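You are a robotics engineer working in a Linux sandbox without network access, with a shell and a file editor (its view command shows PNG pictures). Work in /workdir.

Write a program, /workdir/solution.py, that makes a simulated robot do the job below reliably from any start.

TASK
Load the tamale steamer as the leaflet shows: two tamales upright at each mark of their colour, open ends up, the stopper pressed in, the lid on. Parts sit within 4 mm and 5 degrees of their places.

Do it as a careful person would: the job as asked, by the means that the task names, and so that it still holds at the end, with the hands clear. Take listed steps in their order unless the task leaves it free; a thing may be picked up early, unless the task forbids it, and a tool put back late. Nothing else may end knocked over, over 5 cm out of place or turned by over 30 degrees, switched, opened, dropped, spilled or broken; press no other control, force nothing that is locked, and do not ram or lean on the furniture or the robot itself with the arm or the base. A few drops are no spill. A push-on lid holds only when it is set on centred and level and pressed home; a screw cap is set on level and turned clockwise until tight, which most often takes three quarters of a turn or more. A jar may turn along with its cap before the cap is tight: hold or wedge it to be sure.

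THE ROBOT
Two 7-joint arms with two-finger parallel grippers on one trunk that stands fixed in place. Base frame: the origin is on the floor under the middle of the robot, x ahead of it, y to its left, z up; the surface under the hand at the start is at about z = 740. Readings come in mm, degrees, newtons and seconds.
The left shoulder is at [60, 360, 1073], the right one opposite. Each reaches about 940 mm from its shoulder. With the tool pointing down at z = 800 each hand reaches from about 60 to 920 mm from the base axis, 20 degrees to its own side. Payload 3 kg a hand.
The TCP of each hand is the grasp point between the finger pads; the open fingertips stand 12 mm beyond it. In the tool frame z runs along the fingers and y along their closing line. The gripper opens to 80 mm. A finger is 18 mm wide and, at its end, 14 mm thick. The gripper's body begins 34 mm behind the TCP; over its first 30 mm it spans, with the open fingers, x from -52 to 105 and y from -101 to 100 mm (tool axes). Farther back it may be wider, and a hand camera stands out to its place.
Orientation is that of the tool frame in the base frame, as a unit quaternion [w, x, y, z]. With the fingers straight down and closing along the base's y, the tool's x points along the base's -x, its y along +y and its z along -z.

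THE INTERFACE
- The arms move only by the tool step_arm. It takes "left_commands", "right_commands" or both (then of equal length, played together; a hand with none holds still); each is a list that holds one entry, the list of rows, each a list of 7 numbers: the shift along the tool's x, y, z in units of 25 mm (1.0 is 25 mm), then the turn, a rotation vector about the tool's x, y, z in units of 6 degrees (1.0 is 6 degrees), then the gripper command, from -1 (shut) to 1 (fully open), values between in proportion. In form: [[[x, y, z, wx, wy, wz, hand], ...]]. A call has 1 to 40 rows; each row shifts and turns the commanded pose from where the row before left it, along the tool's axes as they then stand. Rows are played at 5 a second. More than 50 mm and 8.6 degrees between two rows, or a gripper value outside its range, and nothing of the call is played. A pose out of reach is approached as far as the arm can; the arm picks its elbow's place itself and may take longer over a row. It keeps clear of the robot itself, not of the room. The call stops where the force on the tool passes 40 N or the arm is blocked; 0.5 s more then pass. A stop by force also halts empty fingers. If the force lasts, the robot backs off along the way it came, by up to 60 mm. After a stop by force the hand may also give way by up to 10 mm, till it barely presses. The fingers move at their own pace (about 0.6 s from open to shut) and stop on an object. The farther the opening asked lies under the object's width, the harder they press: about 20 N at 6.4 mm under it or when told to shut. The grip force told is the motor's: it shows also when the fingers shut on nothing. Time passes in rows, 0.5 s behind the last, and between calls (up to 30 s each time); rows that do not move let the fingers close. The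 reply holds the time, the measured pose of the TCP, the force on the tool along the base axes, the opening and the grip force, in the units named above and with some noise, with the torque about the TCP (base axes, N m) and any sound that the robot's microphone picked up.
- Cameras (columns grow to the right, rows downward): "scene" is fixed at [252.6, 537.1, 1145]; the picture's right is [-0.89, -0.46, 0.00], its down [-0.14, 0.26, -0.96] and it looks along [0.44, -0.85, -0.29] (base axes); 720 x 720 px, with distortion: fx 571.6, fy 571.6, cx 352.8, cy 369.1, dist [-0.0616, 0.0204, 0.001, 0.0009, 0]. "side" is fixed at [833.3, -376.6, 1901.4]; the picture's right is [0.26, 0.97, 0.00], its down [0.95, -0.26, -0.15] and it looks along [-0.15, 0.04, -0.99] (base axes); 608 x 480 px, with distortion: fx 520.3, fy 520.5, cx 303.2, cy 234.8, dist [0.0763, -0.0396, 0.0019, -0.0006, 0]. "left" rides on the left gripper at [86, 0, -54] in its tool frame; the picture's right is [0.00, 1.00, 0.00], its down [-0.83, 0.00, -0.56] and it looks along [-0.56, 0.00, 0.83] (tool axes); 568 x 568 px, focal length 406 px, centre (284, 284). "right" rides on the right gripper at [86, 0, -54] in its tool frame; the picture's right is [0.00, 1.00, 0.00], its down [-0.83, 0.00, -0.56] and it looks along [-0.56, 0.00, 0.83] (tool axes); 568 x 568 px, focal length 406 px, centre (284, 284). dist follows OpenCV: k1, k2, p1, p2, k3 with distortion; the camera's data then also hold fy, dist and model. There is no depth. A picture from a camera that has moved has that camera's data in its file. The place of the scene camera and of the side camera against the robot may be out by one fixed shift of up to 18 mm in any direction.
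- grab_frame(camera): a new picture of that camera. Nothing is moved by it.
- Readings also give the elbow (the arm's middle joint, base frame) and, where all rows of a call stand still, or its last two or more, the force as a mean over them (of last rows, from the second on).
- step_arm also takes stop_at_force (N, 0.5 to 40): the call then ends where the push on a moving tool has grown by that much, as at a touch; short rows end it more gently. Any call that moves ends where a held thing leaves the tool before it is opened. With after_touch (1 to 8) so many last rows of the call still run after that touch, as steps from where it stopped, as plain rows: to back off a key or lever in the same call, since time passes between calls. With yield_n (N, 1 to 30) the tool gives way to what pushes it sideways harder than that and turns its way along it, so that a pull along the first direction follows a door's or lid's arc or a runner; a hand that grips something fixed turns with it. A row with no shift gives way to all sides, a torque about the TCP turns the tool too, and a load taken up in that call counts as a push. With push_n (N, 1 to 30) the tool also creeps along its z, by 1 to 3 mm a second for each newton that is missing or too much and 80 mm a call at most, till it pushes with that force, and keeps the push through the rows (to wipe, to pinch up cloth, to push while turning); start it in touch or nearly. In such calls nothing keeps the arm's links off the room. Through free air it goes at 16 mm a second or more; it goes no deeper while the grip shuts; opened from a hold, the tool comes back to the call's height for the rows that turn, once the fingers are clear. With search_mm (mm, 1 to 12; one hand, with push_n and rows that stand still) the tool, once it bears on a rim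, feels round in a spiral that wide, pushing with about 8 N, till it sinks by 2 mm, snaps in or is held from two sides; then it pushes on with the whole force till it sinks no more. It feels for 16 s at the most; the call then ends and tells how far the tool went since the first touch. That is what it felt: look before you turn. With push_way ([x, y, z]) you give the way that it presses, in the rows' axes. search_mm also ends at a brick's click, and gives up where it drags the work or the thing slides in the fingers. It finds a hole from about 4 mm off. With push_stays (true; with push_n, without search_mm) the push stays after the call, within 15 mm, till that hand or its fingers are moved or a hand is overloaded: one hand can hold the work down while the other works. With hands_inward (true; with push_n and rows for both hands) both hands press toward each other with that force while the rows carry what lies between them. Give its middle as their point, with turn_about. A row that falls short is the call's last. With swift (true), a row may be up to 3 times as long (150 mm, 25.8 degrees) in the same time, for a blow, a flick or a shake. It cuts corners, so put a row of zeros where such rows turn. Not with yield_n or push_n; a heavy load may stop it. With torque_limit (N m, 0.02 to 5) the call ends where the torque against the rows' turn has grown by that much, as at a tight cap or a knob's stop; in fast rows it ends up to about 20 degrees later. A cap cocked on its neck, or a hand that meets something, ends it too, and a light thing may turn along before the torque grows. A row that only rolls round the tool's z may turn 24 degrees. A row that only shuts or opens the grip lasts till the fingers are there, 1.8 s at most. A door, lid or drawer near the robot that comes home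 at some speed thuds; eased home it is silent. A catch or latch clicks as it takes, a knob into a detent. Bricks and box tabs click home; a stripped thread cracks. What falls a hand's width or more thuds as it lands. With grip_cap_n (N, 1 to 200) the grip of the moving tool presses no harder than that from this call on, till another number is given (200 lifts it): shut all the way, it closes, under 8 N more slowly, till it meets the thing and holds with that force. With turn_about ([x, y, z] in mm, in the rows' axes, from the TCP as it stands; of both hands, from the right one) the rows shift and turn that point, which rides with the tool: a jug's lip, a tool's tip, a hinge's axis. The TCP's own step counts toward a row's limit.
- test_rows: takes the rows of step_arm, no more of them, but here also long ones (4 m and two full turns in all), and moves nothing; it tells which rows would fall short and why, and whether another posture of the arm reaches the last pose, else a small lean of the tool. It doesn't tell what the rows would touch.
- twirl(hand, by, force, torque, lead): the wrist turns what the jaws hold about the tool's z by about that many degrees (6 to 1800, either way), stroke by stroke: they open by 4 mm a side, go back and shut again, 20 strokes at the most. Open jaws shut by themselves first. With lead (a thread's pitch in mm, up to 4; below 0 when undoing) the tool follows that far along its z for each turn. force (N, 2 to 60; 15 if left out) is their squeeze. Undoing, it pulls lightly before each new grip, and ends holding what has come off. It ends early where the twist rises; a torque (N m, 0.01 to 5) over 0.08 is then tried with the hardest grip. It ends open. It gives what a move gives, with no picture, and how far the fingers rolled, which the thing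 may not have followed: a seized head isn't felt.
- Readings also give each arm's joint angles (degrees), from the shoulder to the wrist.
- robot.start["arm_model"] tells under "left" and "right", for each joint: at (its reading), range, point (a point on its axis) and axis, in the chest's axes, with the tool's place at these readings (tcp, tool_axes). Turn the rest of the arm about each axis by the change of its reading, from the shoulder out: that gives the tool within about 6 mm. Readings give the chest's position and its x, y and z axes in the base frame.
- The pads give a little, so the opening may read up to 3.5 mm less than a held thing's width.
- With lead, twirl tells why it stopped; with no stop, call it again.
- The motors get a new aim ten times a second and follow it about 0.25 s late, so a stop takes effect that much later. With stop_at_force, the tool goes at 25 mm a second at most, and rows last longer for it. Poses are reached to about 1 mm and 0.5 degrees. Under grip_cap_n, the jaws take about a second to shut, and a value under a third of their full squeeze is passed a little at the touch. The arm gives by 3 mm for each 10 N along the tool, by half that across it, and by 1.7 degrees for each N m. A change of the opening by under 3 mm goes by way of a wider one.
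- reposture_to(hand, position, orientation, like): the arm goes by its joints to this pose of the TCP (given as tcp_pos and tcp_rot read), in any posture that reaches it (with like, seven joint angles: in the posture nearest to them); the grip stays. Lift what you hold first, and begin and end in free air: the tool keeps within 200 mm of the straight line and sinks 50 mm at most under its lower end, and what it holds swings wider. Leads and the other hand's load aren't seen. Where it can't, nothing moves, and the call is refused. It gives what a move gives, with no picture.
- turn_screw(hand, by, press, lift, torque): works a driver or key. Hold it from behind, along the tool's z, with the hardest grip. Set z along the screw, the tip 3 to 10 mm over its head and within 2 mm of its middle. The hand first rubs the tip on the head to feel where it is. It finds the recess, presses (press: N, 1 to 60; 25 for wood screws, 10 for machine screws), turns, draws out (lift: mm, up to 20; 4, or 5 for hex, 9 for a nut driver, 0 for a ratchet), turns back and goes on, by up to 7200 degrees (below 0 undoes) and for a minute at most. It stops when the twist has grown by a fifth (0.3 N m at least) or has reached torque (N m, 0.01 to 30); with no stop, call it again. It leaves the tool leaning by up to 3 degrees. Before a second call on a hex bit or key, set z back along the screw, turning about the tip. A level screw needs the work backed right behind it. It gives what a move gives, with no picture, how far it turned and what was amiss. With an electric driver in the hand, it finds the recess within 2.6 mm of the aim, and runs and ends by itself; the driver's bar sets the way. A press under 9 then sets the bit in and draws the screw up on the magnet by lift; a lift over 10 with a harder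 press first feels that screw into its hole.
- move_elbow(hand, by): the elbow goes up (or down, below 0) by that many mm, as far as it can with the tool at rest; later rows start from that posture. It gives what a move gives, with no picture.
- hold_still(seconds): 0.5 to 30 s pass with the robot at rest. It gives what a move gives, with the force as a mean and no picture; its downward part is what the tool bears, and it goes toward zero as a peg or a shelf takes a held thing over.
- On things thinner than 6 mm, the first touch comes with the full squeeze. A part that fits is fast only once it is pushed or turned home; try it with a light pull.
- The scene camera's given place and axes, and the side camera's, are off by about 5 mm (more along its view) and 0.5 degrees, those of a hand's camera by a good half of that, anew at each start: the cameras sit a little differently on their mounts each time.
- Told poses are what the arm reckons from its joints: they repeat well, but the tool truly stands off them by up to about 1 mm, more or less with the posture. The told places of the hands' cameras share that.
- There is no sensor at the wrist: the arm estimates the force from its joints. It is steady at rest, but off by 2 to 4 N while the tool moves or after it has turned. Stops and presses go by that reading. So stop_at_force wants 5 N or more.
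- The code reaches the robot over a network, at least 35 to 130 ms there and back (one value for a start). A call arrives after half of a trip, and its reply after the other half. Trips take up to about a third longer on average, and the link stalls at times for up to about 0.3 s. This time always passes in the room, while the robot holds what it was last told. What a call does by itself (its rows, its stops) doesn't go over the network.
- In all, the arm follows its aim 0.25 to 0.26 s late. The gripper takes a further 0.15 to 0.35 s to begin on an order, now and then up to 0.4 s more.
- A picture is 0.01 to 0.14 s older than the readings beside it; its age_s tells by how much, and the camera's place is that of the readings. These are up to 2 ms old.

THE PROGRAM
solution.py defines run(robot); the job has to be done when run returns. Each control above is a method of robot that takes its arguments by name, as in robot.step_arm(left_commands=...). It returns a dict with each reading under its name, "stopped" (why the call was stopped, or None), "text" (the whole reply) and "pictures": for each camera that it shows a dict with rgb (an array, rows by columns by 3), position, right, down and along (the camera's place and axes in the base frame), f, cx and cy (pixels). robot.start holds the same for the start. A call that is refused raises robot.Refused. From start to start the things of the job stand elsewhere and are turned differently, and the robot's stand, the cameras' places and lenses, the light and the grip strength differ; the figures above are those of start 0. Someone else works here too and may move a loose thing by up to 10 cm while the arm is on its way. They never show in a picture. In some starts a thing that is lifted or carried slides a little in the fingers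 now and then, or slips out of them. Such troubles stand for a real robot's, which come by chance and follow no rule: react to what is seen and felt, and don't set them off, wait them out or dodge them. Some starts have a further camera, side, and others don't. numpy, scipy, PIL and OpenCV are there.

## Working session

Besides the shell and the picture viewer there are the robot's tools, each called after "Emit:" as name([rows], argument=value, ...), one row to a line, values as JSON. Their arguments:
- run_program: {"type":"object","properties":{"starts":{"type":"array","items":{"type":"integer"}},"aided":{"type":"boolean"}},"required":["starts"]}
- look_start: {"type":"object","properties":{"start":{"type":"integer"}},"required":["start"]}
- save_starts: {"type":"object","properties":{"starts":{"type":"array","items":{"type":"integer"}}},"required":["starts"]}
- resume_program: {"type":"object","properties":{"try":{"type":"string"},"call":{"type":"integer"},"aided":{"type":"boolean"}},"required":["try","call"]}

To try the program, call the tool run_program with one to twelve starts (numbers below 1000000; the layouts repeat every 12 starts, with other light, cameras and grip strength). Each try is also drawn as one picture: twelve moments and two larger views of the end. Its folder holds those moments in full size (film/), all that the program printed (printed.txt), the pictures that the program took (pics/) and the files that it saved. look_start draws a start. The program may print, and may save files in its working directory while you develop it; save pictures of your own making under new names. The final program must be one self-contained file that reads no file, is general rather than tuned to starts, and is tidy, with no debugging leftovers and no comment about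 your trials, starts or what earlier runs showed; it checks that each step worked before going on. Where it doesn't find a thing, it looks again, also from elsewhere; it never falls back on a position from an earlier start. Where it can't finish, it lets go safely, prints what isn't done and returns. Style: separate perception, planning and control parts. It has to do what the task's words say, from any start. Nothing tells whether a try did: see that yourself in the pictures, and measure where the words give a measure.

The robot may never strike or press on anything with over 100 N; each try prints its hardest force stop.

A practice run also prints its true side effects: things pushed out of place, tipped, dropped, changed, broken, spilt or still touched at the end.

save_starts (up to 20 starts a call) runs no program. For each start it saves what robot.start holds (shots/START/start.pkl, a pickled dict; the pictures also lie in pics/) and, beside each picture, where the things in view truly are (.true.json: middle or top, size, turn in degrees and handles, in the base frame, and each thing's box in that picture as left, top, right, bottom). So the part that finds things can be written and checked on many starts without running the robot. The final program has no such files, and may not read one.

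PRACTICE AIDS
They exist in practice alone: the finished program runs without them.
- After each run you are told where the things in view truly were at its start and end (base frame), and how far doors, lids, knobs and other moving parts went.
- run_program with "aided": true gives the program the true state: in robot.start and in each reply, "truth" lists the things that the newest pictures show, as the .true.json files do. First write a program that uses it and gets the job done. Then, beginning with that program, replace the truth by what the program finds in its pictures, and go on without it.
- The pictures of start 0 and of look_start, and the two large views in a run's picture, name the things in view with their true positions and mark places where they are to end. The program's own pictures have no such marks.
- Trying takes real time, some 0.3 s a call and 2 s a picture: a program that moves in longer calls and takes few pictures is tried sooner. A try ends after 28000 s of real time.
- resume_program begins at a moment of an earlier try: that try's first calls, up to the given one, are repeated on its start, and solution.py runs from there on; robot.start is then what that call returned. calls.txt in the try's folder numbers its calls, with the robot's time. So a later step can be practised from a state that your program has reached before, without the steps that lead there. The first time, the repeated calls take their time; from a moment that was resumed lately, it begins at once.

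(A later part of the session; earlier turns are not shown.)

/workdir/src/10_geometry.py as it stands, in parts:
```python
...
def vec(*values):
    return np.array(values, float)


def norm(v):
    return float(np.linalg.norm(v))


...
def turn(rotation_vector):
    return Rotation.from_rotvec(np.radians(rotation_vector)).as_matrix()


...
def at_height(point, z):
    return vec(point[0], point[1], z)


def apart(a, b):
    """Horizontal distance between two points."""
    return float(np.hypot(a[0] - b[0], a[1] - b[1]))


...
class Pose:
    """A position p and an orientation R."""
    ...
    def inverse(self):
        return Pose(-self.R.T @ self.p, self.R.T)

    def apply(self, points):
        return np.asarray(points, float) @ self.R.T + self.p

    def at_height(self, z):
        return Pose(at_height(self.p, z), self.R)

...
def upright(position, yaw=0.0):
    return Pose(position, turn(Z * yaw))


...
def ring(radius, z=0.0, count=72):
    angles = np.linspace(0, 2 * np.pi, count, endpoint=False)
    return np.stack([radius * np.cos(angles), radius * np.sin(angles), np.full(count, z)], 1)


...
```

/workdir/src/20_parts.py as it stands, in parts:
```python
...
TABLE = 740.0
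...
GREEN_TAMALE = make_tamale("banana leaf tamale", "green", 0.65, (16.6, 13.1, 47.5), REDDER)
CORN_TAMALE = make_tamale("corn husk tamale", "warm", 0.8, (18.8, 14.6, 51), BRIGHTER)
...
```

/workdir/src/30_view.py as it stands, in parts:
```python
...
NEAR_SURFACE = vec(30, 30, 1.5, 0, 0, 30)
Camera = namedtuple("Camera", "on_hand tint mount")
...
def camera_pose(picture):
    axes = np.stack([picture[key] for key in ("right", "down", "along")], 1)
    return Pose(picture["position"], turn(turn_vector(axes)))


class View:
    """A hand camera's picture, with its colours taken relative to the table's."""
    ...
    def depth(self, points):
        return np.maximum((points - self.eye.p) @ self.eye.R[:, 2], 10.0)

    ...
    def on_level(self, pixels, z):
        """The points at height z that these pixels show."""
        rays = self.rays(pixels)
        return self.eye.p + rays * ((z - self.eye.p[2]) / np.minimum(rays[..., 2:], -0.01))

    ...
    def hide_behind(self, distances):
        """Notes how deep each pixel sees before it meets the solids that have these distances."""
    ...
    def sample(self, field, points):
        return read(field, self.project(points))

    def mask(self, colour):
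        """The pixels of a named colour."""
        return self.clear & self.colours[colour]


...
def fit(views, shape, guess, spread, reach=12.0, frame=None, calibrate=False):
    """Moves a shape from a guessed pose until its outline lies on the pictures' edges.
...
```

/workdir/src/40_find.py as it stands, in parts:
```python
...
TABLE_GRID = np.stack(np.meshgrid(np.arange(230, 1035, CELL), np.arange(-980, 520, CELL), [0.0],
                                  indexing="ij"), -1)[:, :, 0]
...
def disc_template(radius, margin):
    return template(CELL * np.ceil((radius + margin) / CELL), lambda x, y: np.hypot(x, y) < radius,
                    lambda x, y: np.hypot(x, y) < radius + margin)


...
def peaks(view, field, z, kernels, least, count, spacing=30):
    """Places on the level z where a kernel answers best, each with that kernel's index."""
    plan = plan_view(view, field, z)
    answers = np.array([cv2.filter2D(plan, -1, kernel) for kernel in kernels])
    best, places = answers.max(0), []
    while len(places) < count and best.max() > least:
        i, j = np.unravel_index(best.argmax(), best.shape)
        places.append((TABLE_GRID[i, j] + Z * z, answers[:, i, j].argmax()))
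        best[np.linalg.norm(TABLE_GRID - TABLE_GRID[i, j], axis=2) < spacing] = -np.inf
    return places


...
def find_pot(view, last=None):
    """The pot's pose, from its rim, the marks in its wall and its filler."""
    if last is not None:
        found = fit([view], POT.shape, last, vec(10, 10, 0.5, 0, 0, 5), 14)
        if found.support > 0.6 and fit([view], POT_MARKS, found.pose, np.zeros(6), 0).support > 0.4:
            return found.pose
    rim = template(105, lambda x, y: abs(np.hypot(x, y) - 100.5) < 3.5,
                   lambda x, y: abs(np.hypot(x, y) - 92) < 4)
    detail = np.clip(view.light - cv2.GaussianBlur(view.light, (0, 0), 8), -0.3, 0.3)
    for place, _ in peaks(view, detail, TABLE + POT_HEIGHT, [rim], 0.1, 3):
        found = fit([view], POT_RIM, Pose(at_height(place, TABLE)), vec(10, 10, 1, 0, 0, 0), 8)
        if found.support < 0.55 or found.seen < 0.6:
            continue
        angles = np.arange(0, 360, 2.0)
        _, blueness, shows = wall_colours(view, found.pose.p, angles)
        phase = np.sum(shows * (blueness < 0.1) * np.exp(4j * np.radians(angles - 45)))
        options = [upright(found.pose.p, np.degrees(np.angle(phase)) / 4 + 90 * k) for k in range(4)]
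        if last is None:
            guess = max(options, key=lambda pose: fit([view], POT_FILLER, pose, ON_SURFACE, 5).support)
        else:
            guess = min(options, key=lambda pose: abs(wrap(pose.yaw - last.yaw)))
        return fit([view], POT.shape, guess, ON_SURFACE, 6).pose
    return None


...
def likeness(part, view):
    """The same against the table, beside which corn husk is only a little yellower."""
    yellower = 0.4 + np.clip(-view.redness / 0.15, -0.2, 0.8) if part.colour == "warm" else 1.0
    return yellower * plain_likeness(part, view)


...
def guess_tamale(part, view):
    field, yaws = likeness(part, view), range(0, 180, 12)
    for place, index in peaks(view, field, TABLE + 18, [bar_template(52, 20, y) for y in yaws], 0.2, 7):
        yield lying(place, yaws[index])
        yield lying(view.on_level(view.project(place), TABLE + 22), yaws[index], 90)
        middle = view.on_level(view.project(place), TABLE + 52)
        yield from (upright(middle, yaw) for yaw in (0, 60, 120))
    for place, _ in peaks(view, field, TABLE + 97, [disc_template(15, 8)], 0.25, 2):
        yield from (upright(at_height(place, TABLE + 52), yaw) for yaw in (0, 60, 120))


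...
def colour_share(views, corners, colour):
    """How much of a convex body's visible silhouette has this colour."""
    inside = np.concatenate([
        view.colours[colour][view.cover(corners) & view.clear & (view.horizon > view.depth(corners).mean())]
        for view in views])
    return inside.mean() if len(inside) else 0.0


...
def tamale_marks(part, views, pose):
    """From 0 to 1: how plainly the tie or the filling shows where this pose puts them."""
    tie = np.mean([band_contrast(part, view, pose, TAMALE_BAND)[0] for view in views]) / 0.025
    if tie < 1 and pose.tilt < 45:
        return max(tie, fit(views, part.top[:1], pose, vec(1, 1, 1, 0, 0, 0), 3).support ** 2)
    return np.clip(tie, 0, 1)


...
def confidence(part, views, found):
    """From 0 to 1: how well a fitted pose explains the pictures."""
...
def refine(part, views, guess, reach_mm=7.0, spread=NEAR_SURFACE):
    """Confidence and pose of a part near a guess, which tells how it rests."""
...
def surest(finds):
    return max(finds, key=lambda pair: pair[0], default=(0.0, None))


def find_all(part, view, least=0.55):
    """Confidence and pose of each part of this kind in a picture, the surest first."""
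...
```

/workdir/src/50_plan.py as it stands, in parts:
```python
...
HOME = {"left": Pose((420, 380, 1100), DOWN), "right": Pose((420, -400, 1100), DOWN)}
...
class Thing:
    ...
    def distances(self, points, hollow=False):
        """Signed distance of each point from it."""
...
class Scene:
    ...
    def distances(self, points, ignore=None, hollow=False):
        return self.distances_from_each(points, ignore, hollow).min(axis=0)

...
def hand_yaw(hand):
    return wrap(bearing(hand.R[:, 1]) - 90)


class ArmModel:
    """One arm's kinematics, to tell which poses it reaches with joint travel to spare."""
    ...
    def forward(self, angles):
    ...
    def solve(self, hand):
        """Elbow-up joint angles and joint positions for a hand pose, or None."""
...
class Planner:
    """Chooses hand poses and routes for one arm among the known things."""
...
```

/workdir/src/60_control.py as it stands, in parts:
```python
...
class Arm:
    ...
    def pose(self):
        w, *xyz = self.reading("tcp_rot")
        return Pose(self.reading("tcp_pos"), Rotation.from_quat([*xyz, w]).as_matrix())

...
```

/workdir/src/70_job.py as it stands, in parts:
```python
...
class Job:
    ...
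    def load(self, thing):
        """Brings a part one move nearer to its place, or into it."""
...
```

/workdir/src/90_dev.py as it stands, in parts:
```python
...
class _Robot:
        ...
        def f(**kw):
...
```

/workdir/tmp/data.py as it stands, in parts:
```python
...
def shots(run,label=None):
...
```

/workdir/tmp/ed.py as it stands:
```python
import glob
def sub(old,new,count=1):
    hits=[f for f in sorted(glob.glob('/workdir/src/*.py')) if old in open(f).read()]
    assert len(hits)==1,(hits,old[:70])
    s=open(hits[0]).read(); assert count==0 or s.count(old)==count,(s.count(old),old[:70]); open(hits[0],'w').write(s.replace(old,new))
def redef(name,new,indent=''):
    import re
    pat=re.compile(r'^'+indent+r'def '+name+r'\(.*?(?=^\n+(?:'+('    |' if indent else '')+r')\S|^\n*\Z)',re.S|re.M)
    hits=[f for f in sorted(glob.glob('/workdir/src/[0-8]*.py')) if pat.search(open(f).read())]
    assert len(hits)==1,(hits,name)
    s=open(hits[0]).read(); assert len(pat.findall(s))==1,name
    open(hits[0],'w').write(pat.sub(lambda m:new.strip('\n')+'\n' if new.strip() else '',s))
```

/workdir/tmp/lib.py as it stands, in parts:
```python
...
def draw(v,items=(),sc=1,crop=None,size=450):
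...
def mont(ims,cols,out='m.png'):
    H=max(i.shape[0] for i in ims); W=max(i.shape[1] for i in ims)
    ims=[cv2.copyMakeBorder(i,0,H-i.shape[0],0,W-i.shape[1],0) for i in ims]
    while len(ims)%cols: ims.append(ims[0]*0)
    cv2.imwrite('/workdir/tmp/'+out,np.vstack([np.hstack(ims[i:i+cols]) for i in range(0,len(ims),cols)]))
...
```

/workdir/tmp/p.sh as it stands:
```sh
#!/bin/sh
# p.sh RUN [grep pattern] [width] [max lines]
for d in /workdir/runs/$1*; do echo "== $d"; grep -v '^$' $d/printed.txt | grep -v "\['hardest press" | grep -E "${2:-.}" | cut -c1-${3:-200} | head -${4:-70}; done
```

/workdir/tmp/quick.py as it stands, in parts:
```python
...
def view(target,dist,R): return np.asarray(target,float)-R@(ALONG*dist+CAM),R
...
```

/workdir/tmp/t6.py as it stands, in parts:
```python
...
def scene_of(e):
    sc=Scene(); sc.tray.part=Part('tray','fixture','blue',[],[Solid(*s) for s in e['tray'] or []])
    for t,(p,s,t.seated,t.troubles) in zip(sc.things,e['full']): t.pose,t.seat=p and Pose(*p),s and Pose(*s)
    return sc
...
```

```bash
cd /workdir; tmp/p.sh 037 . 230 200 | grep -v "judge.*True" | head -80
```

```text
== /workdir/runs/037_start204
  [17 38] pot [ 765.3 -290.1  740.9] -0.1 [-1.8  3.2  2.5  0.4 -0.1  0.1] dict_values([[135, 315], [45, 225]]) []
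  [17 38] STEP stopper 0 
  [32 64] !! step_arm right [638.8, -289.9, 808.2] [0.8, -1.0, -1.0]  ['heard: snap']
  [36 68] STEP rack 1 
  [48 91] confirm [ 0.8 -0.2  2.1] sup 0.67
  [61 112] STEP wide divider 2 
  [85 154] !! step_arm left [514.2, 81.7, 1047.7] [0.7, 0.8, -2.9] [-88.  20. 117. 143. -20.  22.  -7.] ['left hand out of reach, approached as far as the arm can: row 5 (row 5: the arm would meet the other arm; shor']
  [86 155] !! step_arm left [514.1, 81.7, 1047.6] [1.2, 0.9, -2.7] [-88.  20. 117. 143. -20.  22.  -7.] ['left hand out of reach, approached as far as the arm can: row 1 (row 1: the arm would meet the other arm; shor']
Loading the wide divider: the left hand fell short of its aim.
  [94 174] confirm [0.1 0.7 2.7] sup 0.81
  [95 174] grip wide d [ 764.9 -290.1  959. ] yaw -90 tilt 2.5 err [-0.1 -0.1  2. ] (-90.0 2) [-14.5  -0.   40.2] sup 0.83
  [104 193] STEP narrow divider 3 
  [109 203] locate narrow [744.8 146.3 791.7] yaw 1 tilt 0.0 ERR [ 2.8 -0.7  3.7] (2.0 0) score 0.81
  [130 241] confirm [0.5 0.3 2.3] sup 0.77
  [140 262] STEP banana leaf tamale 5 
  [150 284] !! step_arm right [502.2, -59.9, 791.4] [0.9, -0.8, -0.1] [ 39.  27.  -4. 129.   4.  24. -28.] ['stopped in row 3 (right hand): the held thing left the tool; the commanded pose is now the measured one']
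Loading the banana leaf tamale: it slipped out of the right hand.
  [157 298] locate banana [502.3 -74.3 757.1] yaw -33 tilt 90.0 err [ 0.3 -0.3  1.1] (-33.0 90) score 0.90
  [163 308] !! step_arm right [508.1, -65.9, 811.0] [-0.7, -0.4, -0.8] [ 33.  39.   6. 101. -18.  75. -14.] ['stopped in row 3 (right hand): the held thing left the tool; the commanded pose is now the measured one']
Loading the banana leaf tamale: it slipped out of the right hand.
  [170 321] locate banana [505.2 -70.6 757.4] yaw -35 tilt 90.0 err [ 0.2 -0.6  1.4] (-35.0 90) score 0.92
  [189 360] locate banana [499.6 -58.9 793.6] yaw 65 tilt 0.1 err [0.6 0.1 1.6] (65.0 0) score 0.87
Loading the banana leaf tamale: it slipped out of the right hand.
  [201 382] locate banana [499.  -58.8 793.5] yaw 65 tilt 0.0 err [ 0.  -0.8  1.5] (65.0 0) score 0.90
  [207 394] grip banana [ 707.7 -265.5  973.6] yaw 134 tilt 0.1 err [-0.3 -0.5  0.6] (135.0 0) [ 0.4 -0.2 51.3] sup 0.82
  [221 415] STEP banana leaf tamale 7 
Loading the banana leaf tamale: it slipped out of the right hand.
  [274 522] locate banana [500.7 -58.3 793.8] yaw 63 tilt 0.0 err [ 0.7 -0.3  1.8] (64.0 0) score 0.86
  [284 538] grip banana [ 740.7 -230.2  973.9] yaw 135 tilt 0.7 err [-0.3 -0.2  0.9] (135.0 1) [ 0.3  0.2 50.2] sup 0.85
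  [296 557] STEP banana leaf tamale 6 
  [358 678] STEP banana leaf tamale 4 
  [401 767] !! step_arm right [541.1, -102.8, 1032.9] [0.5, -1.0, -1.0] [ -3.   2.  31. 122.  -2.  57. -45.] ['stopped in row 7 (right hand): the held thing left the tool; the commanded pose is now the measured one']
Loading the banana leaf tamale: it slipped out of the right hand.
  [407 777] locate banana [562.8 -88.7 757. ] yaw -115 tilt 90.0 err [ 0.8 -0.7  1. ] (65.0 90) score 0.89
  [413 792] !! step_arm right [500.4, -59.6, 797.2] [1.1, -4.8, -1.4] [ -5.  33.  36. 128. -39.  31.   1.] ['stopped in row 12 (right hand): the held thing left the tool; the commanded pose is now the measured one']
Loading the banana leaf tamale: it slipped out of the right hand.
  [420 806] locate banana [508.  -63.9 756.7] yaw -40 tilt 90.0 err [-0.  -0.9  0.7] (140.0 90) score 0.89
  [437 844] locate banana [499.4 -58.6 793.2] yaw 65 tilt 0.4 err [ 0.4 -0.6  1.2] (-115.0 0) score 0.81
  [445 856] !! step_arm right [499.3, -59.8, 893.8] [0.2, 1.1, -0.6] [  2.  15.  32. 131. -13.  36. -22.] ['stopped in row 4 (right hand): the held thing left the tool; the commanded pose is now the measured one']
Loading the banana leaf tamale: it slipped out of the right hand.
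  [452 869] locate banana [500.  -59.2 793.1] yaw 65 tilt 0.0 err [-0.  -0.2  1.1] (-115.0 0) score 0.83
  [458 881] grip banana [ 790.  -348.2  971.9] yaw 134 tilt 0.2 err [ 0.  -0.2  0.9] (-45.0 0) [-0.4  0.2 50.2] sup 0.79
  [469 899] STEP corn husk tamale 10 
  [525 1010] STEP corn husk tamale 8 
  [587 1128] STEP corn husk tamale 11 
  [617 1185] !! step_arm right [502.0, -60.3, 836.8] [0.8, -2.5, -2.9] [ -28.   61.   59.  105.  -11.   72. -120.] ['stopped in row 18 (right hand): the held thing left the tool; the commanded pose is now the measured one']
Loading the corn husk tamale: it slipped out of the right hand.
  [627 1209] locate corn h [464.9 -24.5 756.6] yaw 49 tilt 90.0 err [-0.1 -0.5  0.6] (48.0 90) score 0.94
  [643 1245] locate corn h [499.6 -61.2 793.2] yaw 66 tilt 0.5 err [ 0.6 -0.2  1.2] (65.0 0) score 0.89
  [650 1256] !! step_arm right [498.1, -60.2, 899.9] [-0.7, 1.1, 0.0] [  2.  15.  32. 130. -13.  38. -22.] ['stopped in row 2 (right hand): the held thing left the tool; the commanded pose is now the measured one']
Loading the corn husk tamale: it slipped out of the right hand.
  [657 1270] locate corn h [502.1 -64.2 793.6] yaw 71 tilt 0.0 err [ 0.1 -0.2  1.6] (71.0 0) score 0.90
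  [664 1283] grip corn h [ 741.8 -346.7  973.6] yaw 45 tilt 0.3 err [-0.2 -0.7  1.6] (45.0 0) [ 0.  -0.4 50. ] sup 0.85
  [680 1307] STEP corn husk tamale 9 
  [721 1395] !! step_arm right [500.2, -59.2, 893.0] [-0.4, -1.0, -0.9] [  2.  16.  32. 130. -13.  37. -21.] ['stopped in row 4 (right hand): the held thing left the tool; the commanded pose is now the measured one']
Loading the corn husk tamale: it slipped out of the right hand.
  [728 1410] locate corn h [500.8 -59.5 792.9] yaw 65 tilt 0.0 err [ 0.8 -0.5  0.9] (65.0 0) score 0.93
  [734 1422] grip corn h [ 705.3 -315.2  974.5] yaw 45 tilt 0.4 err [-0.7 -0.2  1.5] (44.0 1) [-0.6  0.3 49.3] sup 0.87
  [746 1442] STEP lid 12 
  [750 1451] drag lid [897.4 -59.9 765.8] yaw 0 tilt 0.0 err [ 0.4 -0.9 -0.2] (-92.0 0)
  [766 1495] !! step_arm right [867.6, -41.2, 800.0] [-0.5, 1.9, -0.3] [ -1.  85.  48.  45. -46.  36. -16.] ['the right wrist leant on something, up to 38 N']
  [766 1495] felt [867.6 -41.2 800. ] left 14.5 yaw 45 pitch 30 open 56
Loading the lid: the fingers met something on their way down.
  [767 1496] !! step_arm left [418.4, 379.4, 1099.7] [-0.9, 0.3, 0.0] [ 10. -36. -11. 148.  -7.  68.   4.] ['the right wrist leant on something, up to 38 N']
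  [768 1498] !! step_arm right [865.4, -44.2, 835.3] [-0.2, 1.4, -1.0] [ -4.  80.  50.  51. -48.  38. -13.] ['the right wrist leant on something, up to 38 N']
  [775 1516] locate lid [864.6 -45.5 765.8] yaw 1 tilt 0.0 err [-0.4 -1.5 -0.2] (-94.0 0) score 0.97
  [781 1528] !! step_arm right [864.4, -45.9, 835.5] [-0.2, 1.2, 0.9] [  7.  70.  23.  55. -10.  31. -27.] ['stopped in row 4 (right hand): the held thing left the tool; the commanded pose is now the measured one']
Loading the lid: it slipped out of the right hand.
  [788 1543] locate lid [866.1 -46.1 765.7] yaw -0 tilt 0.0 err [ 0.1 -1.1 -0.3] (-92.0 0) score 0.95
  [807 1585] locate lid [500.  -61.1 765.7] yaw 108 tilt 0.3 err [-0.  -1.1 -0.3] (18.0 0) score 0.99
  [818 1604] confirm [ 0.9 -1.6  2.2] sup 0.52
  [819 1604] grip lid [ 764.6 -290.5  948.5] yaw 118 tilt 0.6 err [-0.4  0.5 -0.5] (31.0 0) [-1.1  0.5 47.1] sup 0.86
  [821 1610] !! step_arm right [765.6, -290.7, 938.3] [1.2, 0.5, -0.5]  []
The steamer is loaded.
```

```bash
cd /workdir/tmp; cat > t19.py <<'EOF'
from t6 import *
st=pickle.load(open('../shots/0/start.pkl','rb'))
e=[e for e in shots('037_start204') if e['n']<=766][-1]; sc=scene_of(e)
M=ArmModel(st,'right'); P=Planner(M,sc,HOME['left'].p)
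print(M.low,M.high,st['arm_model']['right']['range'])
q=vec(-1,85,48,45,-46,36,-16); T,pts,ax=M.forward(q); print(T.p,hand_yaw(T),T.tilt); print(pts); print(ax); print(sc.pot.distances(pts))
a,p=M.solve(T); print(a); print(p,sc.pot.distances(p))
for e in shots('037_start204'):
    if 745<e['n']<800: print(e['n'],e['label'],e['cam'],e['read'][e['cam']+'_tcp_pos'],np.round(e['read'][e['cam']+'_joint angles']))
EOF
python3 t19.py
```

```text
[-159.  -94.  -45.   36. -159.  -28. -204.] [159.  94.  45. 158. 159. 174. 114.] [[-164.0, 164.0], [-99.0, 99.0], [-164.0, 164.0], [6.0, 174.0], [-164.0, 164.0], [-33.0, 179.0], [-209.0, 119.0]]
[868.63 -44.71 796.66] 44.67190073670747 149.5601666655934
[[  60.04 -359.98 1072.9 ]
 [  60.04 -359.98 1072.9 ]
 [ 374.8  -365.38 1100.41]
 [ 380.62 -304.15 1045.49]
 [ 724.32 -151.57  932.1 ]
 [ 724.32 -151.57  932.1 ]
 [ 832.06  -79.74  882.88]]
[[ 0.    0.    1.  ]
 [ 0.02  1.    0.  ]
 [ 1.   -0.02  0.09]
 [-0.05  0.67  0.74]
 [ 0.75  0.51 -0.41]
 [-0.51  0.85  0.13]
 [ 0.37  0.35 -0.86]]
[628.84 628.84 355.33 316.19  46.83  46.83  86.08]
[ 16.02  75.04   8.62  47.89  10.38  30.3  -36.27]
[[  60.04 -359.98 1072.9 ]
 [  60.04 -359.98 1072.9 ]
 [ 353.45 -275.63 1154.47]
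 [ 370.23 -257.88 1075.71]
 [ 712.96 -123.54  938.75]
 [ 712.96 -123.54  938.75]
 [ 831.93  -79.79  882.9 ]] [628.84 628.84 399.23 340.84  66.08  66.08  85.99]
746 look_into_pot right [742.1, -248.1, 1006.7] [-19.  32.  42.  94. -57.  67. -75.]
748 close_view right [802.7, -14.6, 959.5] [ 16.  58.  22.  51. -33.  67.  64.]
750 close_view right [793.6, -88.1, 957.1] [ -4.  47.  35.  77. -34.  50.  23.]
762 close_view right [799.1, -14.6, 957.4] [ 10.  60.  35.  52. -45.  70.  67.]
764 close_view right [777.3, -68.2, 1059.9] [  5.  59.  47.  39. -38.  92.  17.]
773 close_view right [774.4, -53.6, 1060.8] [ 18.  55.  13.  36. -11.  90.  21.]
775 close_view right [789.4, -120.9, 957.5] [ -1.  41.  23.  82. -10.  46. -24.]
786 close_view right [789.1, -97.7, 1066.4] [ 12.  55.  20.  36. -16.  91. -11.]
788 close_view right [838.8, -149.6, 958.0] [ -4.  57.  30.  55. -14.  65. -58.]
```

```bash
cd /workdir/tmp; cat > t20.py <<'EOF'
from t6 import *
for d in sorted(glob.glob('../runs/03[357]_*')):
    run=d.split('/')[-1]
    try: E=shots(run)
    except Exception as x: continue
    out=[]
    for e in E:
        if 'divider' in (e.get('step') or '') and (e['label']=='present_divider' or e['cam']=='left'): out.append('%s:%d'%(e['label'][:2],e['read']['left_joint angles'][2]))
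    print(run,int(run.split('start')[1])%12,*out)
for e in shots('037_start204'):
    if e['n']<96 and (e['cam']=='left' or e['label']=='present_divider'): print(e['n'],e['label'],e['read']['left_tcp_pos'],np.round(e['read']['left_joint angles']))
EOF
python3 t20.py; cat t3.py
```

```text
033_start110 2 cl:-19 cl:-14 pr:29 vi:26 cl:14 cl:9 pr:26 vi:25
033_start74 2 cl:-7 cl:-3 pr:45 vi:45 cl:35 cl:30 pr:49 vi:47
035_start60 0 cl:-14 cl:-7 pr:17 vi:19 cl:4 cl:-1 pr:0 vi:0
035_start68 8 cl:-21 cl:-14 pr:-9 vi:-12 cl:-20 cl:-27 pr:-34 vi:-37
035_start69 9 cl:-23 cl:-17 pr:5 vi:1 cl:-3 cl:-9 pr:0 vi:-3
035_start71 11 cl:-10 cl:-3 pr:20 vi:20 cl:10 cl:3 pr:3 vi:3
037_start204 0 cl:-1 cl:5 pr:32 vi:20 cl:7 cl:0 pr:3 vi:3
4 find_dividers [620.1, 289.9, 1049.8] [ 25.   4. -18. 117.   1.  59. -64.]
48 view_from_the_side [680.2, -77.6, 1052.1] [ 30.  26.   4.  98.  51.  28. -74.]
64 close_view [739.8, 61.6, 978.2] [ 25.  41.  -1.  72.   1.  67. 104.]
66 close_view [715.7, 78.9, 975.9] [19. 35.  6. 83. -4. 62. 62.]
76 present_divider [540.7, 50.2, 966.1] [  2.   7.  33. 138.  24.  10. -39.]
94 view_from_the_side [679.4, -76.6, 1053.9] [ 16.  26.  20.  99.  40.  25. -68.]
# offline planning check with true layouts
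from lib import *
import time
st=pickle.load(open('/workdir/shots/1/start.pkl','rb'))
for s in range(12):
    T={}
    for f in glob.glob(f'/workdir/shots/{s}/pics/*.true.json'):
        t=json.load(open(f)); t=t if isinstance(t,list) else t.get('things',t)
        for x in t: T[x['name'],tuple(x['centre'])]=x
    T=list(T.values()); g=lambda n:[t for t in T if n in t['name']]
    sc=Scene(); P={k:Planner(ArmModel(st,k),sc,HOME[OTHER[k]].p) for k in OTHER}
    sc.pot.pose=Pose((765,-290 if s==0 else -240,740))
    sc.stopper.pose=Pose(g('stopper')[0]['centre']); sc.rack.pose=Pose(at_height(g('steaming rack')[0]['centre'],740)); sc.lid.pose=Pose(at_height(g('steamer lid')[0]['centre'],740))
    for th,n in((sc.wide,'wide'),(sc.narrow,'narrow')): th.pose=upright(g(n)[0]['centre'],g(n)[0]['yaw'])
    sc.holder.pose=upright(at_height((sc.wide.pose.p+sc.narrow.pose.p)/2,740),sc.wide.pose.yaw)
    for th,t in zip(sc.tamales,g('banana')+g('corn husk')): th.pose=lying(t['centre'],t['yaw']-90)
    c=np.mean([t.pose.p for t in sc.tamales if t.pose],0); sc.tray.part=Part('tray','fixture','blue',[],[Solid(137*e+Z*6,np.where(e,3,vec(140,140,6))) for e in (X,-X,Y,-Y)]); sc.tray.pose=upright(at_height(c,740),sc.tamales[0].pose.yaw-2); sc.leaflet.pose=leaflet_behind(sc.tray,sc.pot)
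    out=[]; t0=time.time()
    while th:=sc.next_part():
        if th.pose:
            a,b=viewing_yaws(th); tgt=at_height(th.pose.p,np.clip(th.pose.p[2],755,792))
            vs=[next((k[0]+'%d'%hand_yaw(h) for k in nearer_hand_first(th) if (h:=P[k].viewpoint(th,tgt,VIEW_DISTANCE[th.part.kind],around(y,30)[:7]))),'NONE') for y in (a,b)]
            r=next((m.side[0]+'%d/%d'%(hand_yaw(gr.hand),180-gr.hand.tilt) for m in MOVES[th.part.kind](th) if (gr:=P[m.side].grasp(th,m.grasps))),None)
            if not r: d=choose_drag(P,sc,th); r='drag %s %d %d'%(d[0],bearing(d[2]),norm(d[2])) if d[0] else 'NONE'
            if th is sc.lid or 'NONE' in r+str(vs) or (th.part.kind=='tamale' and not r.endswith('/0')): out.append(th.part.name[:2]+':'+','.join(vs)+'>'+r)
        if th is sc.tamales[0]:
            grip=Pose(th.pose.p+Z*7,tool_axes(bearing(th.pose.R[:,2]))).inverse()*th.pose
            h=next(choose_resting_places(P,'right',th,grip,90)); out.append('rest %d,%d/%d'%(*h.p[:2],hand_yaw(h))); th.pose=h*grip
            m,gr=choose_move(P,th); grip=gr.hand.inverse()*th.pose; h=next(choose_resting_places(P,'right',th,grip,m.tilt)); out.append('t%s %d,%d/%d'%(m.tilt,*h.p[:2],hand_yaw(h)))
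            out.append('xmin %d'%min(t['centre'][0] for t in g('tamale')))
        th.seated=True; th.pose=None
    print(s,*out,'%.0fs'%(time.time()-t0))
```

```bash
cd /workdir/tmp; python3 t3.py > a.txt 2>&1; cat > e1.py <<'EOF'
from ed import *
redef('reaches','''
    def reaches(self, hand, thing):
        """Whether the arm gets there clear of all but this thing, even if its elbow swings."""
        solution = self.model.solve(hand)
        if solution is None:
            return False
        elbow, wrist, last = solution[1][[3, 5, 6]]
        spine = np.vstack([np.linspace(elbow, wrist, 6), np.linspace(last, hand.apply(Z * -240), 6)])
        swung = last + turn(np.outer((-20, 20), hand.R[:, 2])) @ (wrist - last)
        room = self.scene.distances(np.vstack([spine, swung]), thing).min()
        return (min(room, spine[:, 2].min() - TABLE) > 58
                and min(apart(point, self.other_home) for point in spine) > 215)
''','    ')
EOF
python3 e1.py; python3 t3.py > b.txt 2>&1; cat a.txt; echo; diff <(sed 's/ [0-9]*s$//' a.txt) <(sed 's/ [0-9]*s$//' b.txt) | grep '^>'; grep -l "leant" ../runs/0[23]*/printed.txt
```

```text
0 rest 500,-60/59 t0 501,-60/155 xmin 543 li:r-25,r45>drag left 160 34 4s
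1 rest 500,-60/59 t0 501,-60/155 xmin 559 li:r-25,r15>drag left 178 18 3s
2 rest 500,-60/59 t0 501,-60/155 xmin 524 li:r-25,r45>l-25/30 2s
3 rest 500,-60/59 t0 501,-60/155 xmin 566 li:r-25,r15>drag left -171 18 2s
4 rest 500,-60/59 t0 501,-60/155 xmin 542 li:r-25,r15>drag left 176 59 5s
5 rest 500,-60/59 t0 501,-60/155 xmin 611 li:r-25,r15>drag left 156 35 4s
6 rest 500,-60/59 t0 501,-60/155 xmin 526 li:r5,r45>l-25/30 1s
7 rest 500,-60/59 t0 501,-60/155 xmin 574 li:r-25,r45>drag left 170 18 2s
8 rest 500,-60/59 t0 501,-60/155 xmin 568 li:r-25,r15>drag left -173 35 3s
9 rest 500,-60/59 t0 501,-60/155 xmin 562 li:r-25,r15>drag left -173 35 3s
10 rest 500,-60/59 t0 501,-60/155 xmin 610 co:r102,r121>r1/17 li:r-25,r15>drag left -172 18 2s
11 rest 500,-60/59 t0 501,-60/155 xmin 601 co:r95,r175>r-5/17 li:r-25,r15>drag left -173 35 3s

> 0 rest 500,-60/59 t0 501,-60/155 xmin 543 li:r-25,r45>drag left -179 100
> 1 rest 500,-60/59 t0 501,-60/155 xmin 559 li:r-25,r15>drag left 168 18
> 3 rest 500,-60/59 t0 501,-60/155 xmin 566 li:r-25,r15>drag left 178 18
> 5 rest 500,-60/59 t0 501,-60/155 xmin 611 li:r-25,r15>drag left -173 60
> 9 rest 500,-60/59 t0 501,-60/155 xmin 562 li:r-25,r15>drag left 176 35
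> 11 rest 500,-60/59 t0 501,-60/155 xmin 601 co:r95,r175>r-5/17 li:r-25,r15>drag left 176 35
../runs/020_start14/printed.txt
../runs/037_start204/printed.txt
```

```bash
cd /workdir; ls runs/036_start204/pics | head -4; python3 - <<'EOF'
L=[l.split() for l in open('runs/036_start204/calls.txt')]
g=[int(l[0]) for l in L if l[-1]=='grab_frame']
run=[]; 
for i,n in enumerate(g):
    if run and n-run[-1][1]>3:
        if len(run)>4: print(run)
        run=[]
    run.append((i,n))
EOF
```

```text
000_left.json
000_left.png
000_right.json
000_right.png
[(0, 4), (1, 7), (2, 9), (3, 11), (4, 13), (5, 15), (6, 17), (7, 19), (8, 21)]
[(82, 506), (83, 508), (84, 510), (85, 512), (86, 514), (87, 516), (88, 518), (89, 520), (90, 522), (91, 524), (92, 526), (93, 529), (94, 531), (95, 533), (96, 535), (97, 538), (98, 540), (99, 542), (100, 544), (101, 546), (102, 548), (103, 550), (104, 552), (105, 554), (106, 556), (107, 558)]
```

```bash
cd /workdir; python3 - <<'EOF'
import glob,cv2,numpy as np
F=sorted(glob.glob('runs/036_start204/pics/*.png')); print(len(F),[f.split('/')[-1] for f in F[:6]],F[-1])
G=[f for f in F if not f.split('/')[-1].startswith('000')]
ims=[]
for i in list(range(81,97)):
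    im=cv2.resize(cv2.imread(G[i]),(300,300),interpolation=cv2.INTER_AREA); cv2.putText(im,G[i].split('/')[-1][:5],(4,16),0,.55,(0,0,255),2); ims.append(im)
cv2.imwrite('tmp/m.png',np.vstack([np.hstack(ims[i:i+4]) for i in range(0,16,4)]))
EOF
```

```text
136 ['000_left.png', '000_right.png', '000_scene.png', '000_side.png', '005_left.png', '009_right.png'] runs/036_start204/pics/784_right.png
```

View /workdir/tmp/m.png

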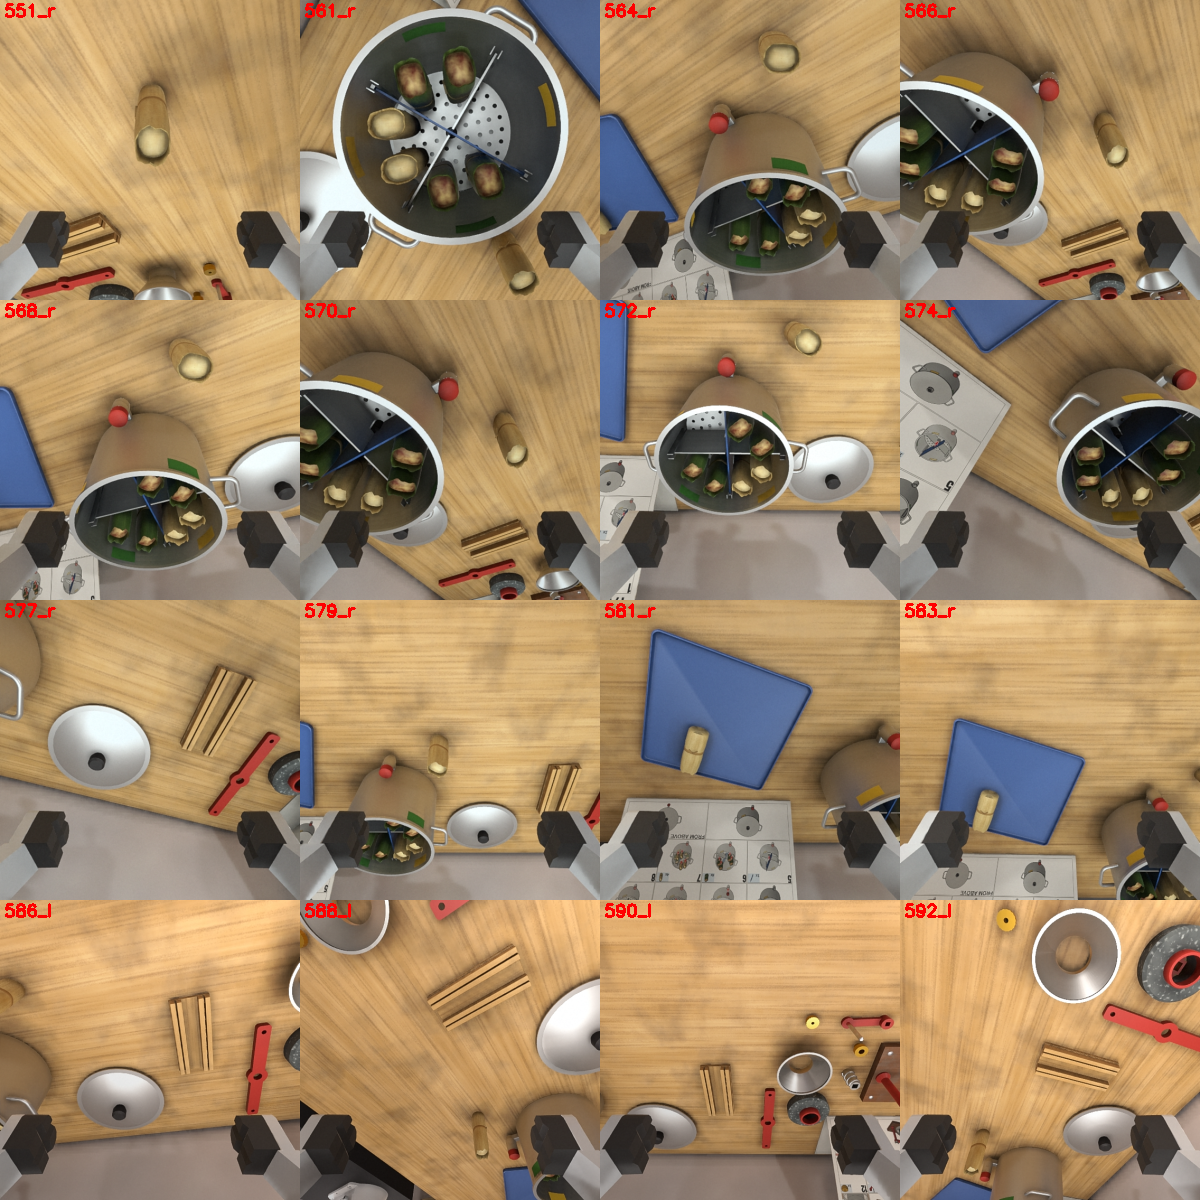

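```bash
cd /workdir/tmp; cat > t21.py <<'EOF'
from t6 import *
E=shots('037_start204'); c=E[-1]['cams']['right']; cam=Camera(Pose(c[0],c[1]),c[2],c[3])
def VV(n):
    p=load(f'/workdir/runs/036_start204/pics/{n}_right.png'); return View(p,cam,(camera_pose(p)*cam.on_hand.inverse()).p,80)
if __name__=='__main__':
  W=[VV(n) for n in (564,566,568,570,572,579)]; part=CORN_TAMALE
  top=W[0].on_level(vec(182,57)*568/300,TABLE+103); s,T=surest(refine(part,W[:4],upright(at_height(top,TABLE+52),y)) for y in (0,60,120)); print(s,T.p,T.yaw)
  ims=[]
  for v in W:
    G=list(guess_tamale(part,v)); g=min((g for g in G if g.tilt<5),key=lambda g:norm(g.p-T.p),default=None)
    f=fit([v],part.shape,T,NEAR_SURFACE,6)
    print(len(G),g and round(norm(g.p-T.p)),'true conf %.2f sup %.2f seen %.2f share %.2f marks %.2f'%(confidence(part,[v],f),f.support,f.seen,colour_share([v],f.pose.apply(part.shape[-1].corners),'warm'),tamale_marks(part,[v],f.pose)),[(round(s,2),round(norm(p.p-T.p)),round(p.tilt)) for s,p in find_all(part,v,.4)])
    ims.append(cv2.resize(cv2.cvtColor((likeness(part,v)*200).astype(np.uint8),cv2.COLOR_GRAY2BGR),(380,380)))
  mont(ims[:3]+[draw(v,[(part.shape,T)],crop=1,size=380) for v in W[:3]],3)
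EOF
python3 t21.py
```

```text
Traceback (most recent call last):
  File "/workdir/tmp/t21.py", line 6, in <module>
    W=[VV(n) for n in (564,566,568,570,572,579)]; part=CORN_TAMALE
       ~~^^^
  File "/workdir/tmp/t21.py", line 4, in VV
    p=load(f'/workdir/runs/036_start204/pics/{n}_right.png'); return View(p,cam,(camera_pose(p)*cam.on_hand.inverse()).p,80)
  File "/workdir/tmp/geo.py", line 3, in load
    c=json.load(open(path+'.json'))
                ~~~~^^^^^^^^^^^^^^
FileNotFoundError: [Errno 2] No such file or directory: '/workdir/runs/036_start204/pics/564_right.png.json'
```

View /workdir/tmp/m.png

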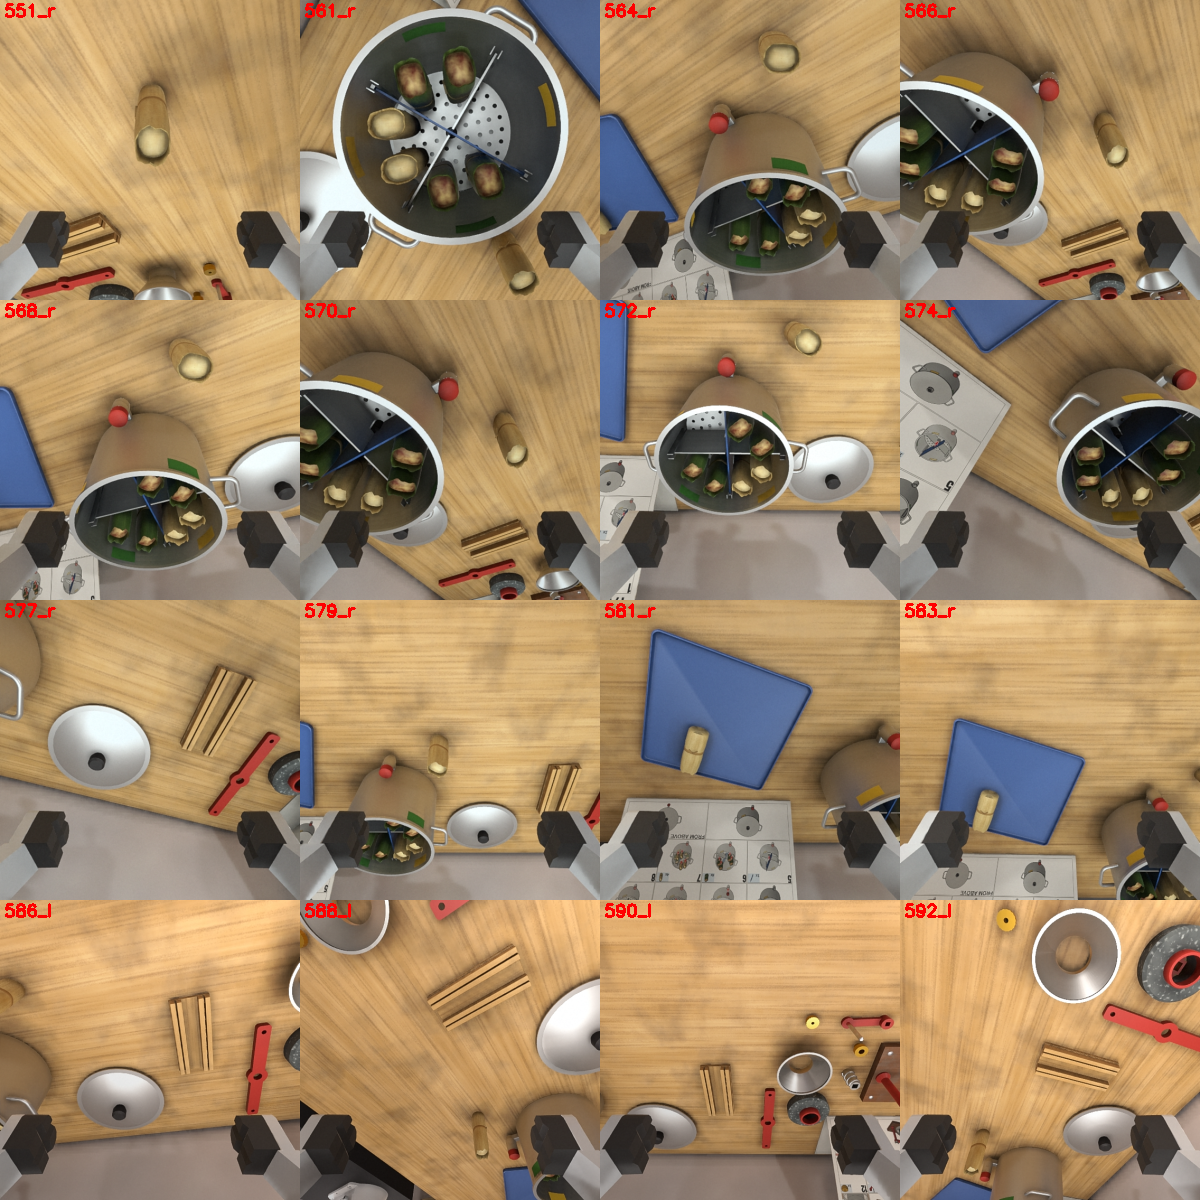

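```bash
cd /workdir/tmp; sed -i "s/_right.png')/_right')/" t21.py; python3 t21.py
```

```text
0.8405415015156907 [ 599.22 -176.92  791.06] 56.53621967463877
41 280 true conf 0.76 sup 0.88 seen 1.00 share 1.00 marks 0.71 [(0.5, 340, 90)]
41 1 true conf 0.94 sup 0.94 seen 1.00 share 1.00 marks 1.00 [(0.93, 1, 0), (0.41, 263, 90)]
41 164 true conf 0.88 sup 0.88 seen 1.00 share 1.00 marks 1.00 [(0.43, 341, 90)]
41 181 true conf 0.94 sup 0.94 seen 1.00 share 1.00 marks 1.00 [(0.53, 364, 90)]
41 191 true conf 0.60 sup 0.80 seen 1.00 share 1.00 marks 0.51 [(0.53, 272, 0), (0.48, 365, 90)]
41 149 true conf 0.96 sup 0.96 seen 1.00 share 1.00 marks 1.00 [(0.75, 436, 90)]
```

```bash
cd /workdir/tmp; cat > t22.py <<'EOF'
from t21 import *
from multiprocessing import Pool
import random
cases=[]
for d in sorted(glob.glob('../runs/0[23]*_*')):
    run=d.split('/')[-1]
    try: E=shots(run)
    except Exception: continue
    C=[]
    for e in E:
        if 'camera' not in e or not os.path.exists(e['file']+'.png'): continue
        for t in e['truth'] or []:
            if 'corn husk' in t['name'] and (t['tilt']<5 or t['tilt']>175) and t['centre'][2]<800: C.append((e,t))
    random.seed(1); random.shuffle(C); cases+=C[:2]
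def fields(v):
    detail=np.clip(v.light-cv2.GaussianBlur(v.light,(0,0),12),-.4,.4)
    return {'cur':(likeness(CORN_TAMALE,v),97,disc_template(15,8)),'l12':(detail*v.mask('warm'),102,disc_template(12,7)),'l13':(detail*v.mask('warm'),102,disc_template(13,9)),
      'mix':((detail+.5*np.clip(-v.redness/.15,-.2,.8))*v.mask('warm'),102,disc_template(13,8)),'mix2':(detail+.5*likeness(CORN_TAMALE,v),102,disc_template(13,8))}
def one(c):
    if isinstance(c,int): v=VV(c); p=vec(599,-177,791); tilt=0
    else: v=V(c[0]); p=vec(*c[1]['centre']); tilt=c[1]['tilt']
    if v.sample(v.clear,p+np.outer((-50,0,50),Z)).min()<1: return
    out={}
    for k,(f,z,K) in fields(v).items():
        P=peaks(v,f,TABLE+z,[K],0.05,12); out[k]=next((i for i,(q,_) in enumerate(P) if apart(q,p)<8),99)
    ok=any(norm(q.p-p)<6 for s,q in find_all(CORN_TAMALE,v,.66))
    if isinstance(c,int) or tilt>90: print(c if isinstance(c,int) else 'inv',out,ok)
    return [*out.values(),ok]
if __name__=='__main__':
  with Pool(2) as p: R=np.array([r for r in p.map(one,[564,566,568,570,572,579]+cases,1) if r])
  print(len(R),'found',R[:,-1].mean()); 
  for k in (1,2,3,4,6): print(k,(R[:,:-1]<k).mean(0))
EOF
time python3 t22.py
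```

```text
566 {'cur': 1, 'l12': 0, 'l13': 8, 'mix': 2, 'mix2': 2} True
570 {'cur': 2, 'l12': 0, 'l13': 8, 'mix': 2, 'mix2': 2} False
579 {'cur': 2, 'l12': 0, 'l13': 1, 'mix': 0, 'mix2': 0} False
564 {'cur': 3, 'l12': 6, 'l13': 7, 'mix': 3, 'mix2': 6} False
568 {'cur': 2, 'l12': 6, 'l13': 6, 'mix': 2, 'mix2': 6} False
572 {'cur': 3, 'l12': 5, 'l13': 6, 'mix': 2, 'mix2': 6} False
56 found 0.7321428571428571
1 [0.43 0.46 0.16 0.77 0.68]
2 [0.75 0.59 0.34 0.84 0.82]
3 [0.86 0.73 0.39 0.93 0.89]
4 [0.93 0.91 0.39 0.96 0.89]
6 [0.93 0.95 0.5  1.   0.89]
real	1m3.698s
user	2m3.003s
sys	0m1.052s
```

```bash
cd /workdir/tmp; cat > t23.py <<'EOF'
from t21 import *
from multiprocessing import Pool
import random
cases=[]
for d in sorted(glob.glob('../runs/0[23]*_*')):
    run=d.split('/')[-1]
    try: E=shots(run)
    except Exception: continue
    C={}
    for e in E:
        if 'full' not in e or not os.path.exists(e['file']+'.png') or not e['full'][0][0]: continue
        for t in e['truth'] or []:
            if 'tamale' in t['name'] and 'tray' not in t['name'] and (t['tilt']<5 or t['tilt']>175 or abs(t['tilt']-90)<3 and t['centre'][2]<759) and t['centre'][2]<800 and (apart(t['centre'],(500,-60))>20 or e['label']!='close_view'): C.setdefault((t['name'],round(t['tilt']/90)),[]).append((e,t))
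    for c in C.values(): random.seed(1); random.shuffle(c); cases+=c[:3]
S=scene_of([e for e in shots('037_start204') if e['n']<600][-1])
def one(c):
    if isinstance(c,int): v=VV(c); p=vec(599,-177,791); tilt=0; sc=S; part=CORN_TAMALE
    else: v=V(c[0]); p=vec(*c[1]['centre']); tilt=c[1]['tilt']; sc=scene_of(c[0]); part=CORN_TAMALE if 'corn' in c[1]['name'] else GREEN_TAMALE
    v.hide_behind(sc.distances_from_steamer); Q=p+(np.outer((-50,0,50),Z) if abs(tilt-90)>9 else ring(50,count=8))
    if v.sample(v.clear,Q).min()<1 or (v.sample(v.horizon,Q)<v.depth(Q)).any(): return
    t0=time.time(); F=find_all(part,v,.66); dt=time.time()-t0
    ok=any(norm(q.p-p)<9 and abs(q.tilt-tilt)<10 for s,q in F)
    false=0 if isinstance(c,int) else sum(all(norm(q.p-t['centre'])>25 for t in c[0]['truth']) for s,q in F)
    return (part.colour,round(tilt/90)),ok,false,dt,(c if isinstance(c,int) else (c[0]['file'][-30:],p))
if __name__=='__main__':
  with Pool(2) as p: R=[r for r in p.map(one,[564,566,568,570,572,579]+cases,1) if r]
  for k in sorted({r[0] for r in R}): A=np.array([r[1:4] for r in R if r[0]==k]); print(k,len(A),A.mean(0))
  pickle.dump([r for r in R if not r[1]],open('miss.pkl','wb'))
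EOF
python3 t23.py; cat > e1.py <<'EOF'
from ed import *
sub('''    best, places = answers.max(0), []
''','''    hidden = view.sample(view.horizon, TABLE_GRID + Z * z) + 25 < view.depth(TABLE_GRID + Z * z)
    best, places = np.where(hidden, -np.inf, answers.max(0)), []
''')
sub('''    for place, _ in peaks(view, field, TABLE + 97, [disc_template(15, 8)], 0.25, 2):
''','''    ends = field + 2 * view.highlights(12) * view.mask("warm") * (part.colour == "warm")
    for place, _ in peaks(view, ends, TABLE + 100, [disc_template(14, 8)], 0.2, 4):
''')
sub('''    def mask(self, colour):''','''    def highlights(self, size):
        """How much brighter each pixel is than those within about this many pixels of it."""
        return np.clip(self.light - cv2.GaussianBlur(self.light, (0, 0), size), -0.3, 0.3)

    def mask(self, colour):''')
sub('''    detail = np.clip(view.light - cv2.GaussianBlur(view.light, (0, 0), 8), -0.3, 0.3)
    for place, _ in peaks(view, detail,''','''    for place, _ in peaks(view, view.highlights(8),''')
EOF
python3 e1.py; python3 t23.py
```

```text
('green', 0) 18 [0.83 0.   1.16]
('green', 1) 24 [1. 0. 1.]
('warm', 0) 14 [0.36 0.   1.48]
('warm', 1) 13 [1.   0.   1.32]
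('green', 0) 18 [0.83 0.   1.42]
('green', 1) 24 [1.   0.   1.31]
('warm', 0) 14 [0.93 0.   2.76]
('warm', 1) 13 [1. 0. 2.]
```

```bash
cd /workdir/tmp; cat > e1.py <<'EOF'
from ed import *
sub('''    ends = field + 2 * view.highlights(12) * view.mask("warm") * (part.colour == "warm")
    for place, _ in peaks(view, ends,''','''    filling = likeness(CORN_TAMALE, view) + 2 * view.highlights(12) * view.mask("warm")
    for place, _ in peaks(view, filling,''')
EOF
python3 e1.py; sed -i 's/cases+=c\[:3\]/cases+=c[:8]/' t23.py; python3 t23.py; python3 -c "
import pickle
for r in pickle.load(open('miss.pkl','rb')): print(r[0],r[4])"
```

```text
('green', 0) 27 [0.74 0.04 1.55]
('green', 1) 35 [1.   0.   1.55]
('warm', 0) 20 [0.9  0.05 2.52]
('warm', 1) 21 [1.   0.   1.95]
('warm', 0) 572
('green', 0) ('uns/027_start48/pics/245_right', array([ 499., -136.,  792.]))
('warm', 0) ('uns/027_start52/pics/664_right', array([ 557., -118.,  792.]))
('green', 0) ('uns/027_start59/pics/340_right', array([ 440., -140.,  792.]))
('green', 0) ('ns/031_start110/pics/1022_left', array([ 443., -219.,  792.]))
('green', 0) ('uns/034_start65/pics/491_right', array([440.,  21., 792.]))
('green', 0) ('uns/034_start65/pics/483_right', array([440.,  21., 792.]))
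('green', 0) ('uns/034_start65/pics/464_right', array([440.,  21., 792.]))
('green', 0) ('uns/035_start60/pics/597_right', array([ 559., -139.,  792.]))
```

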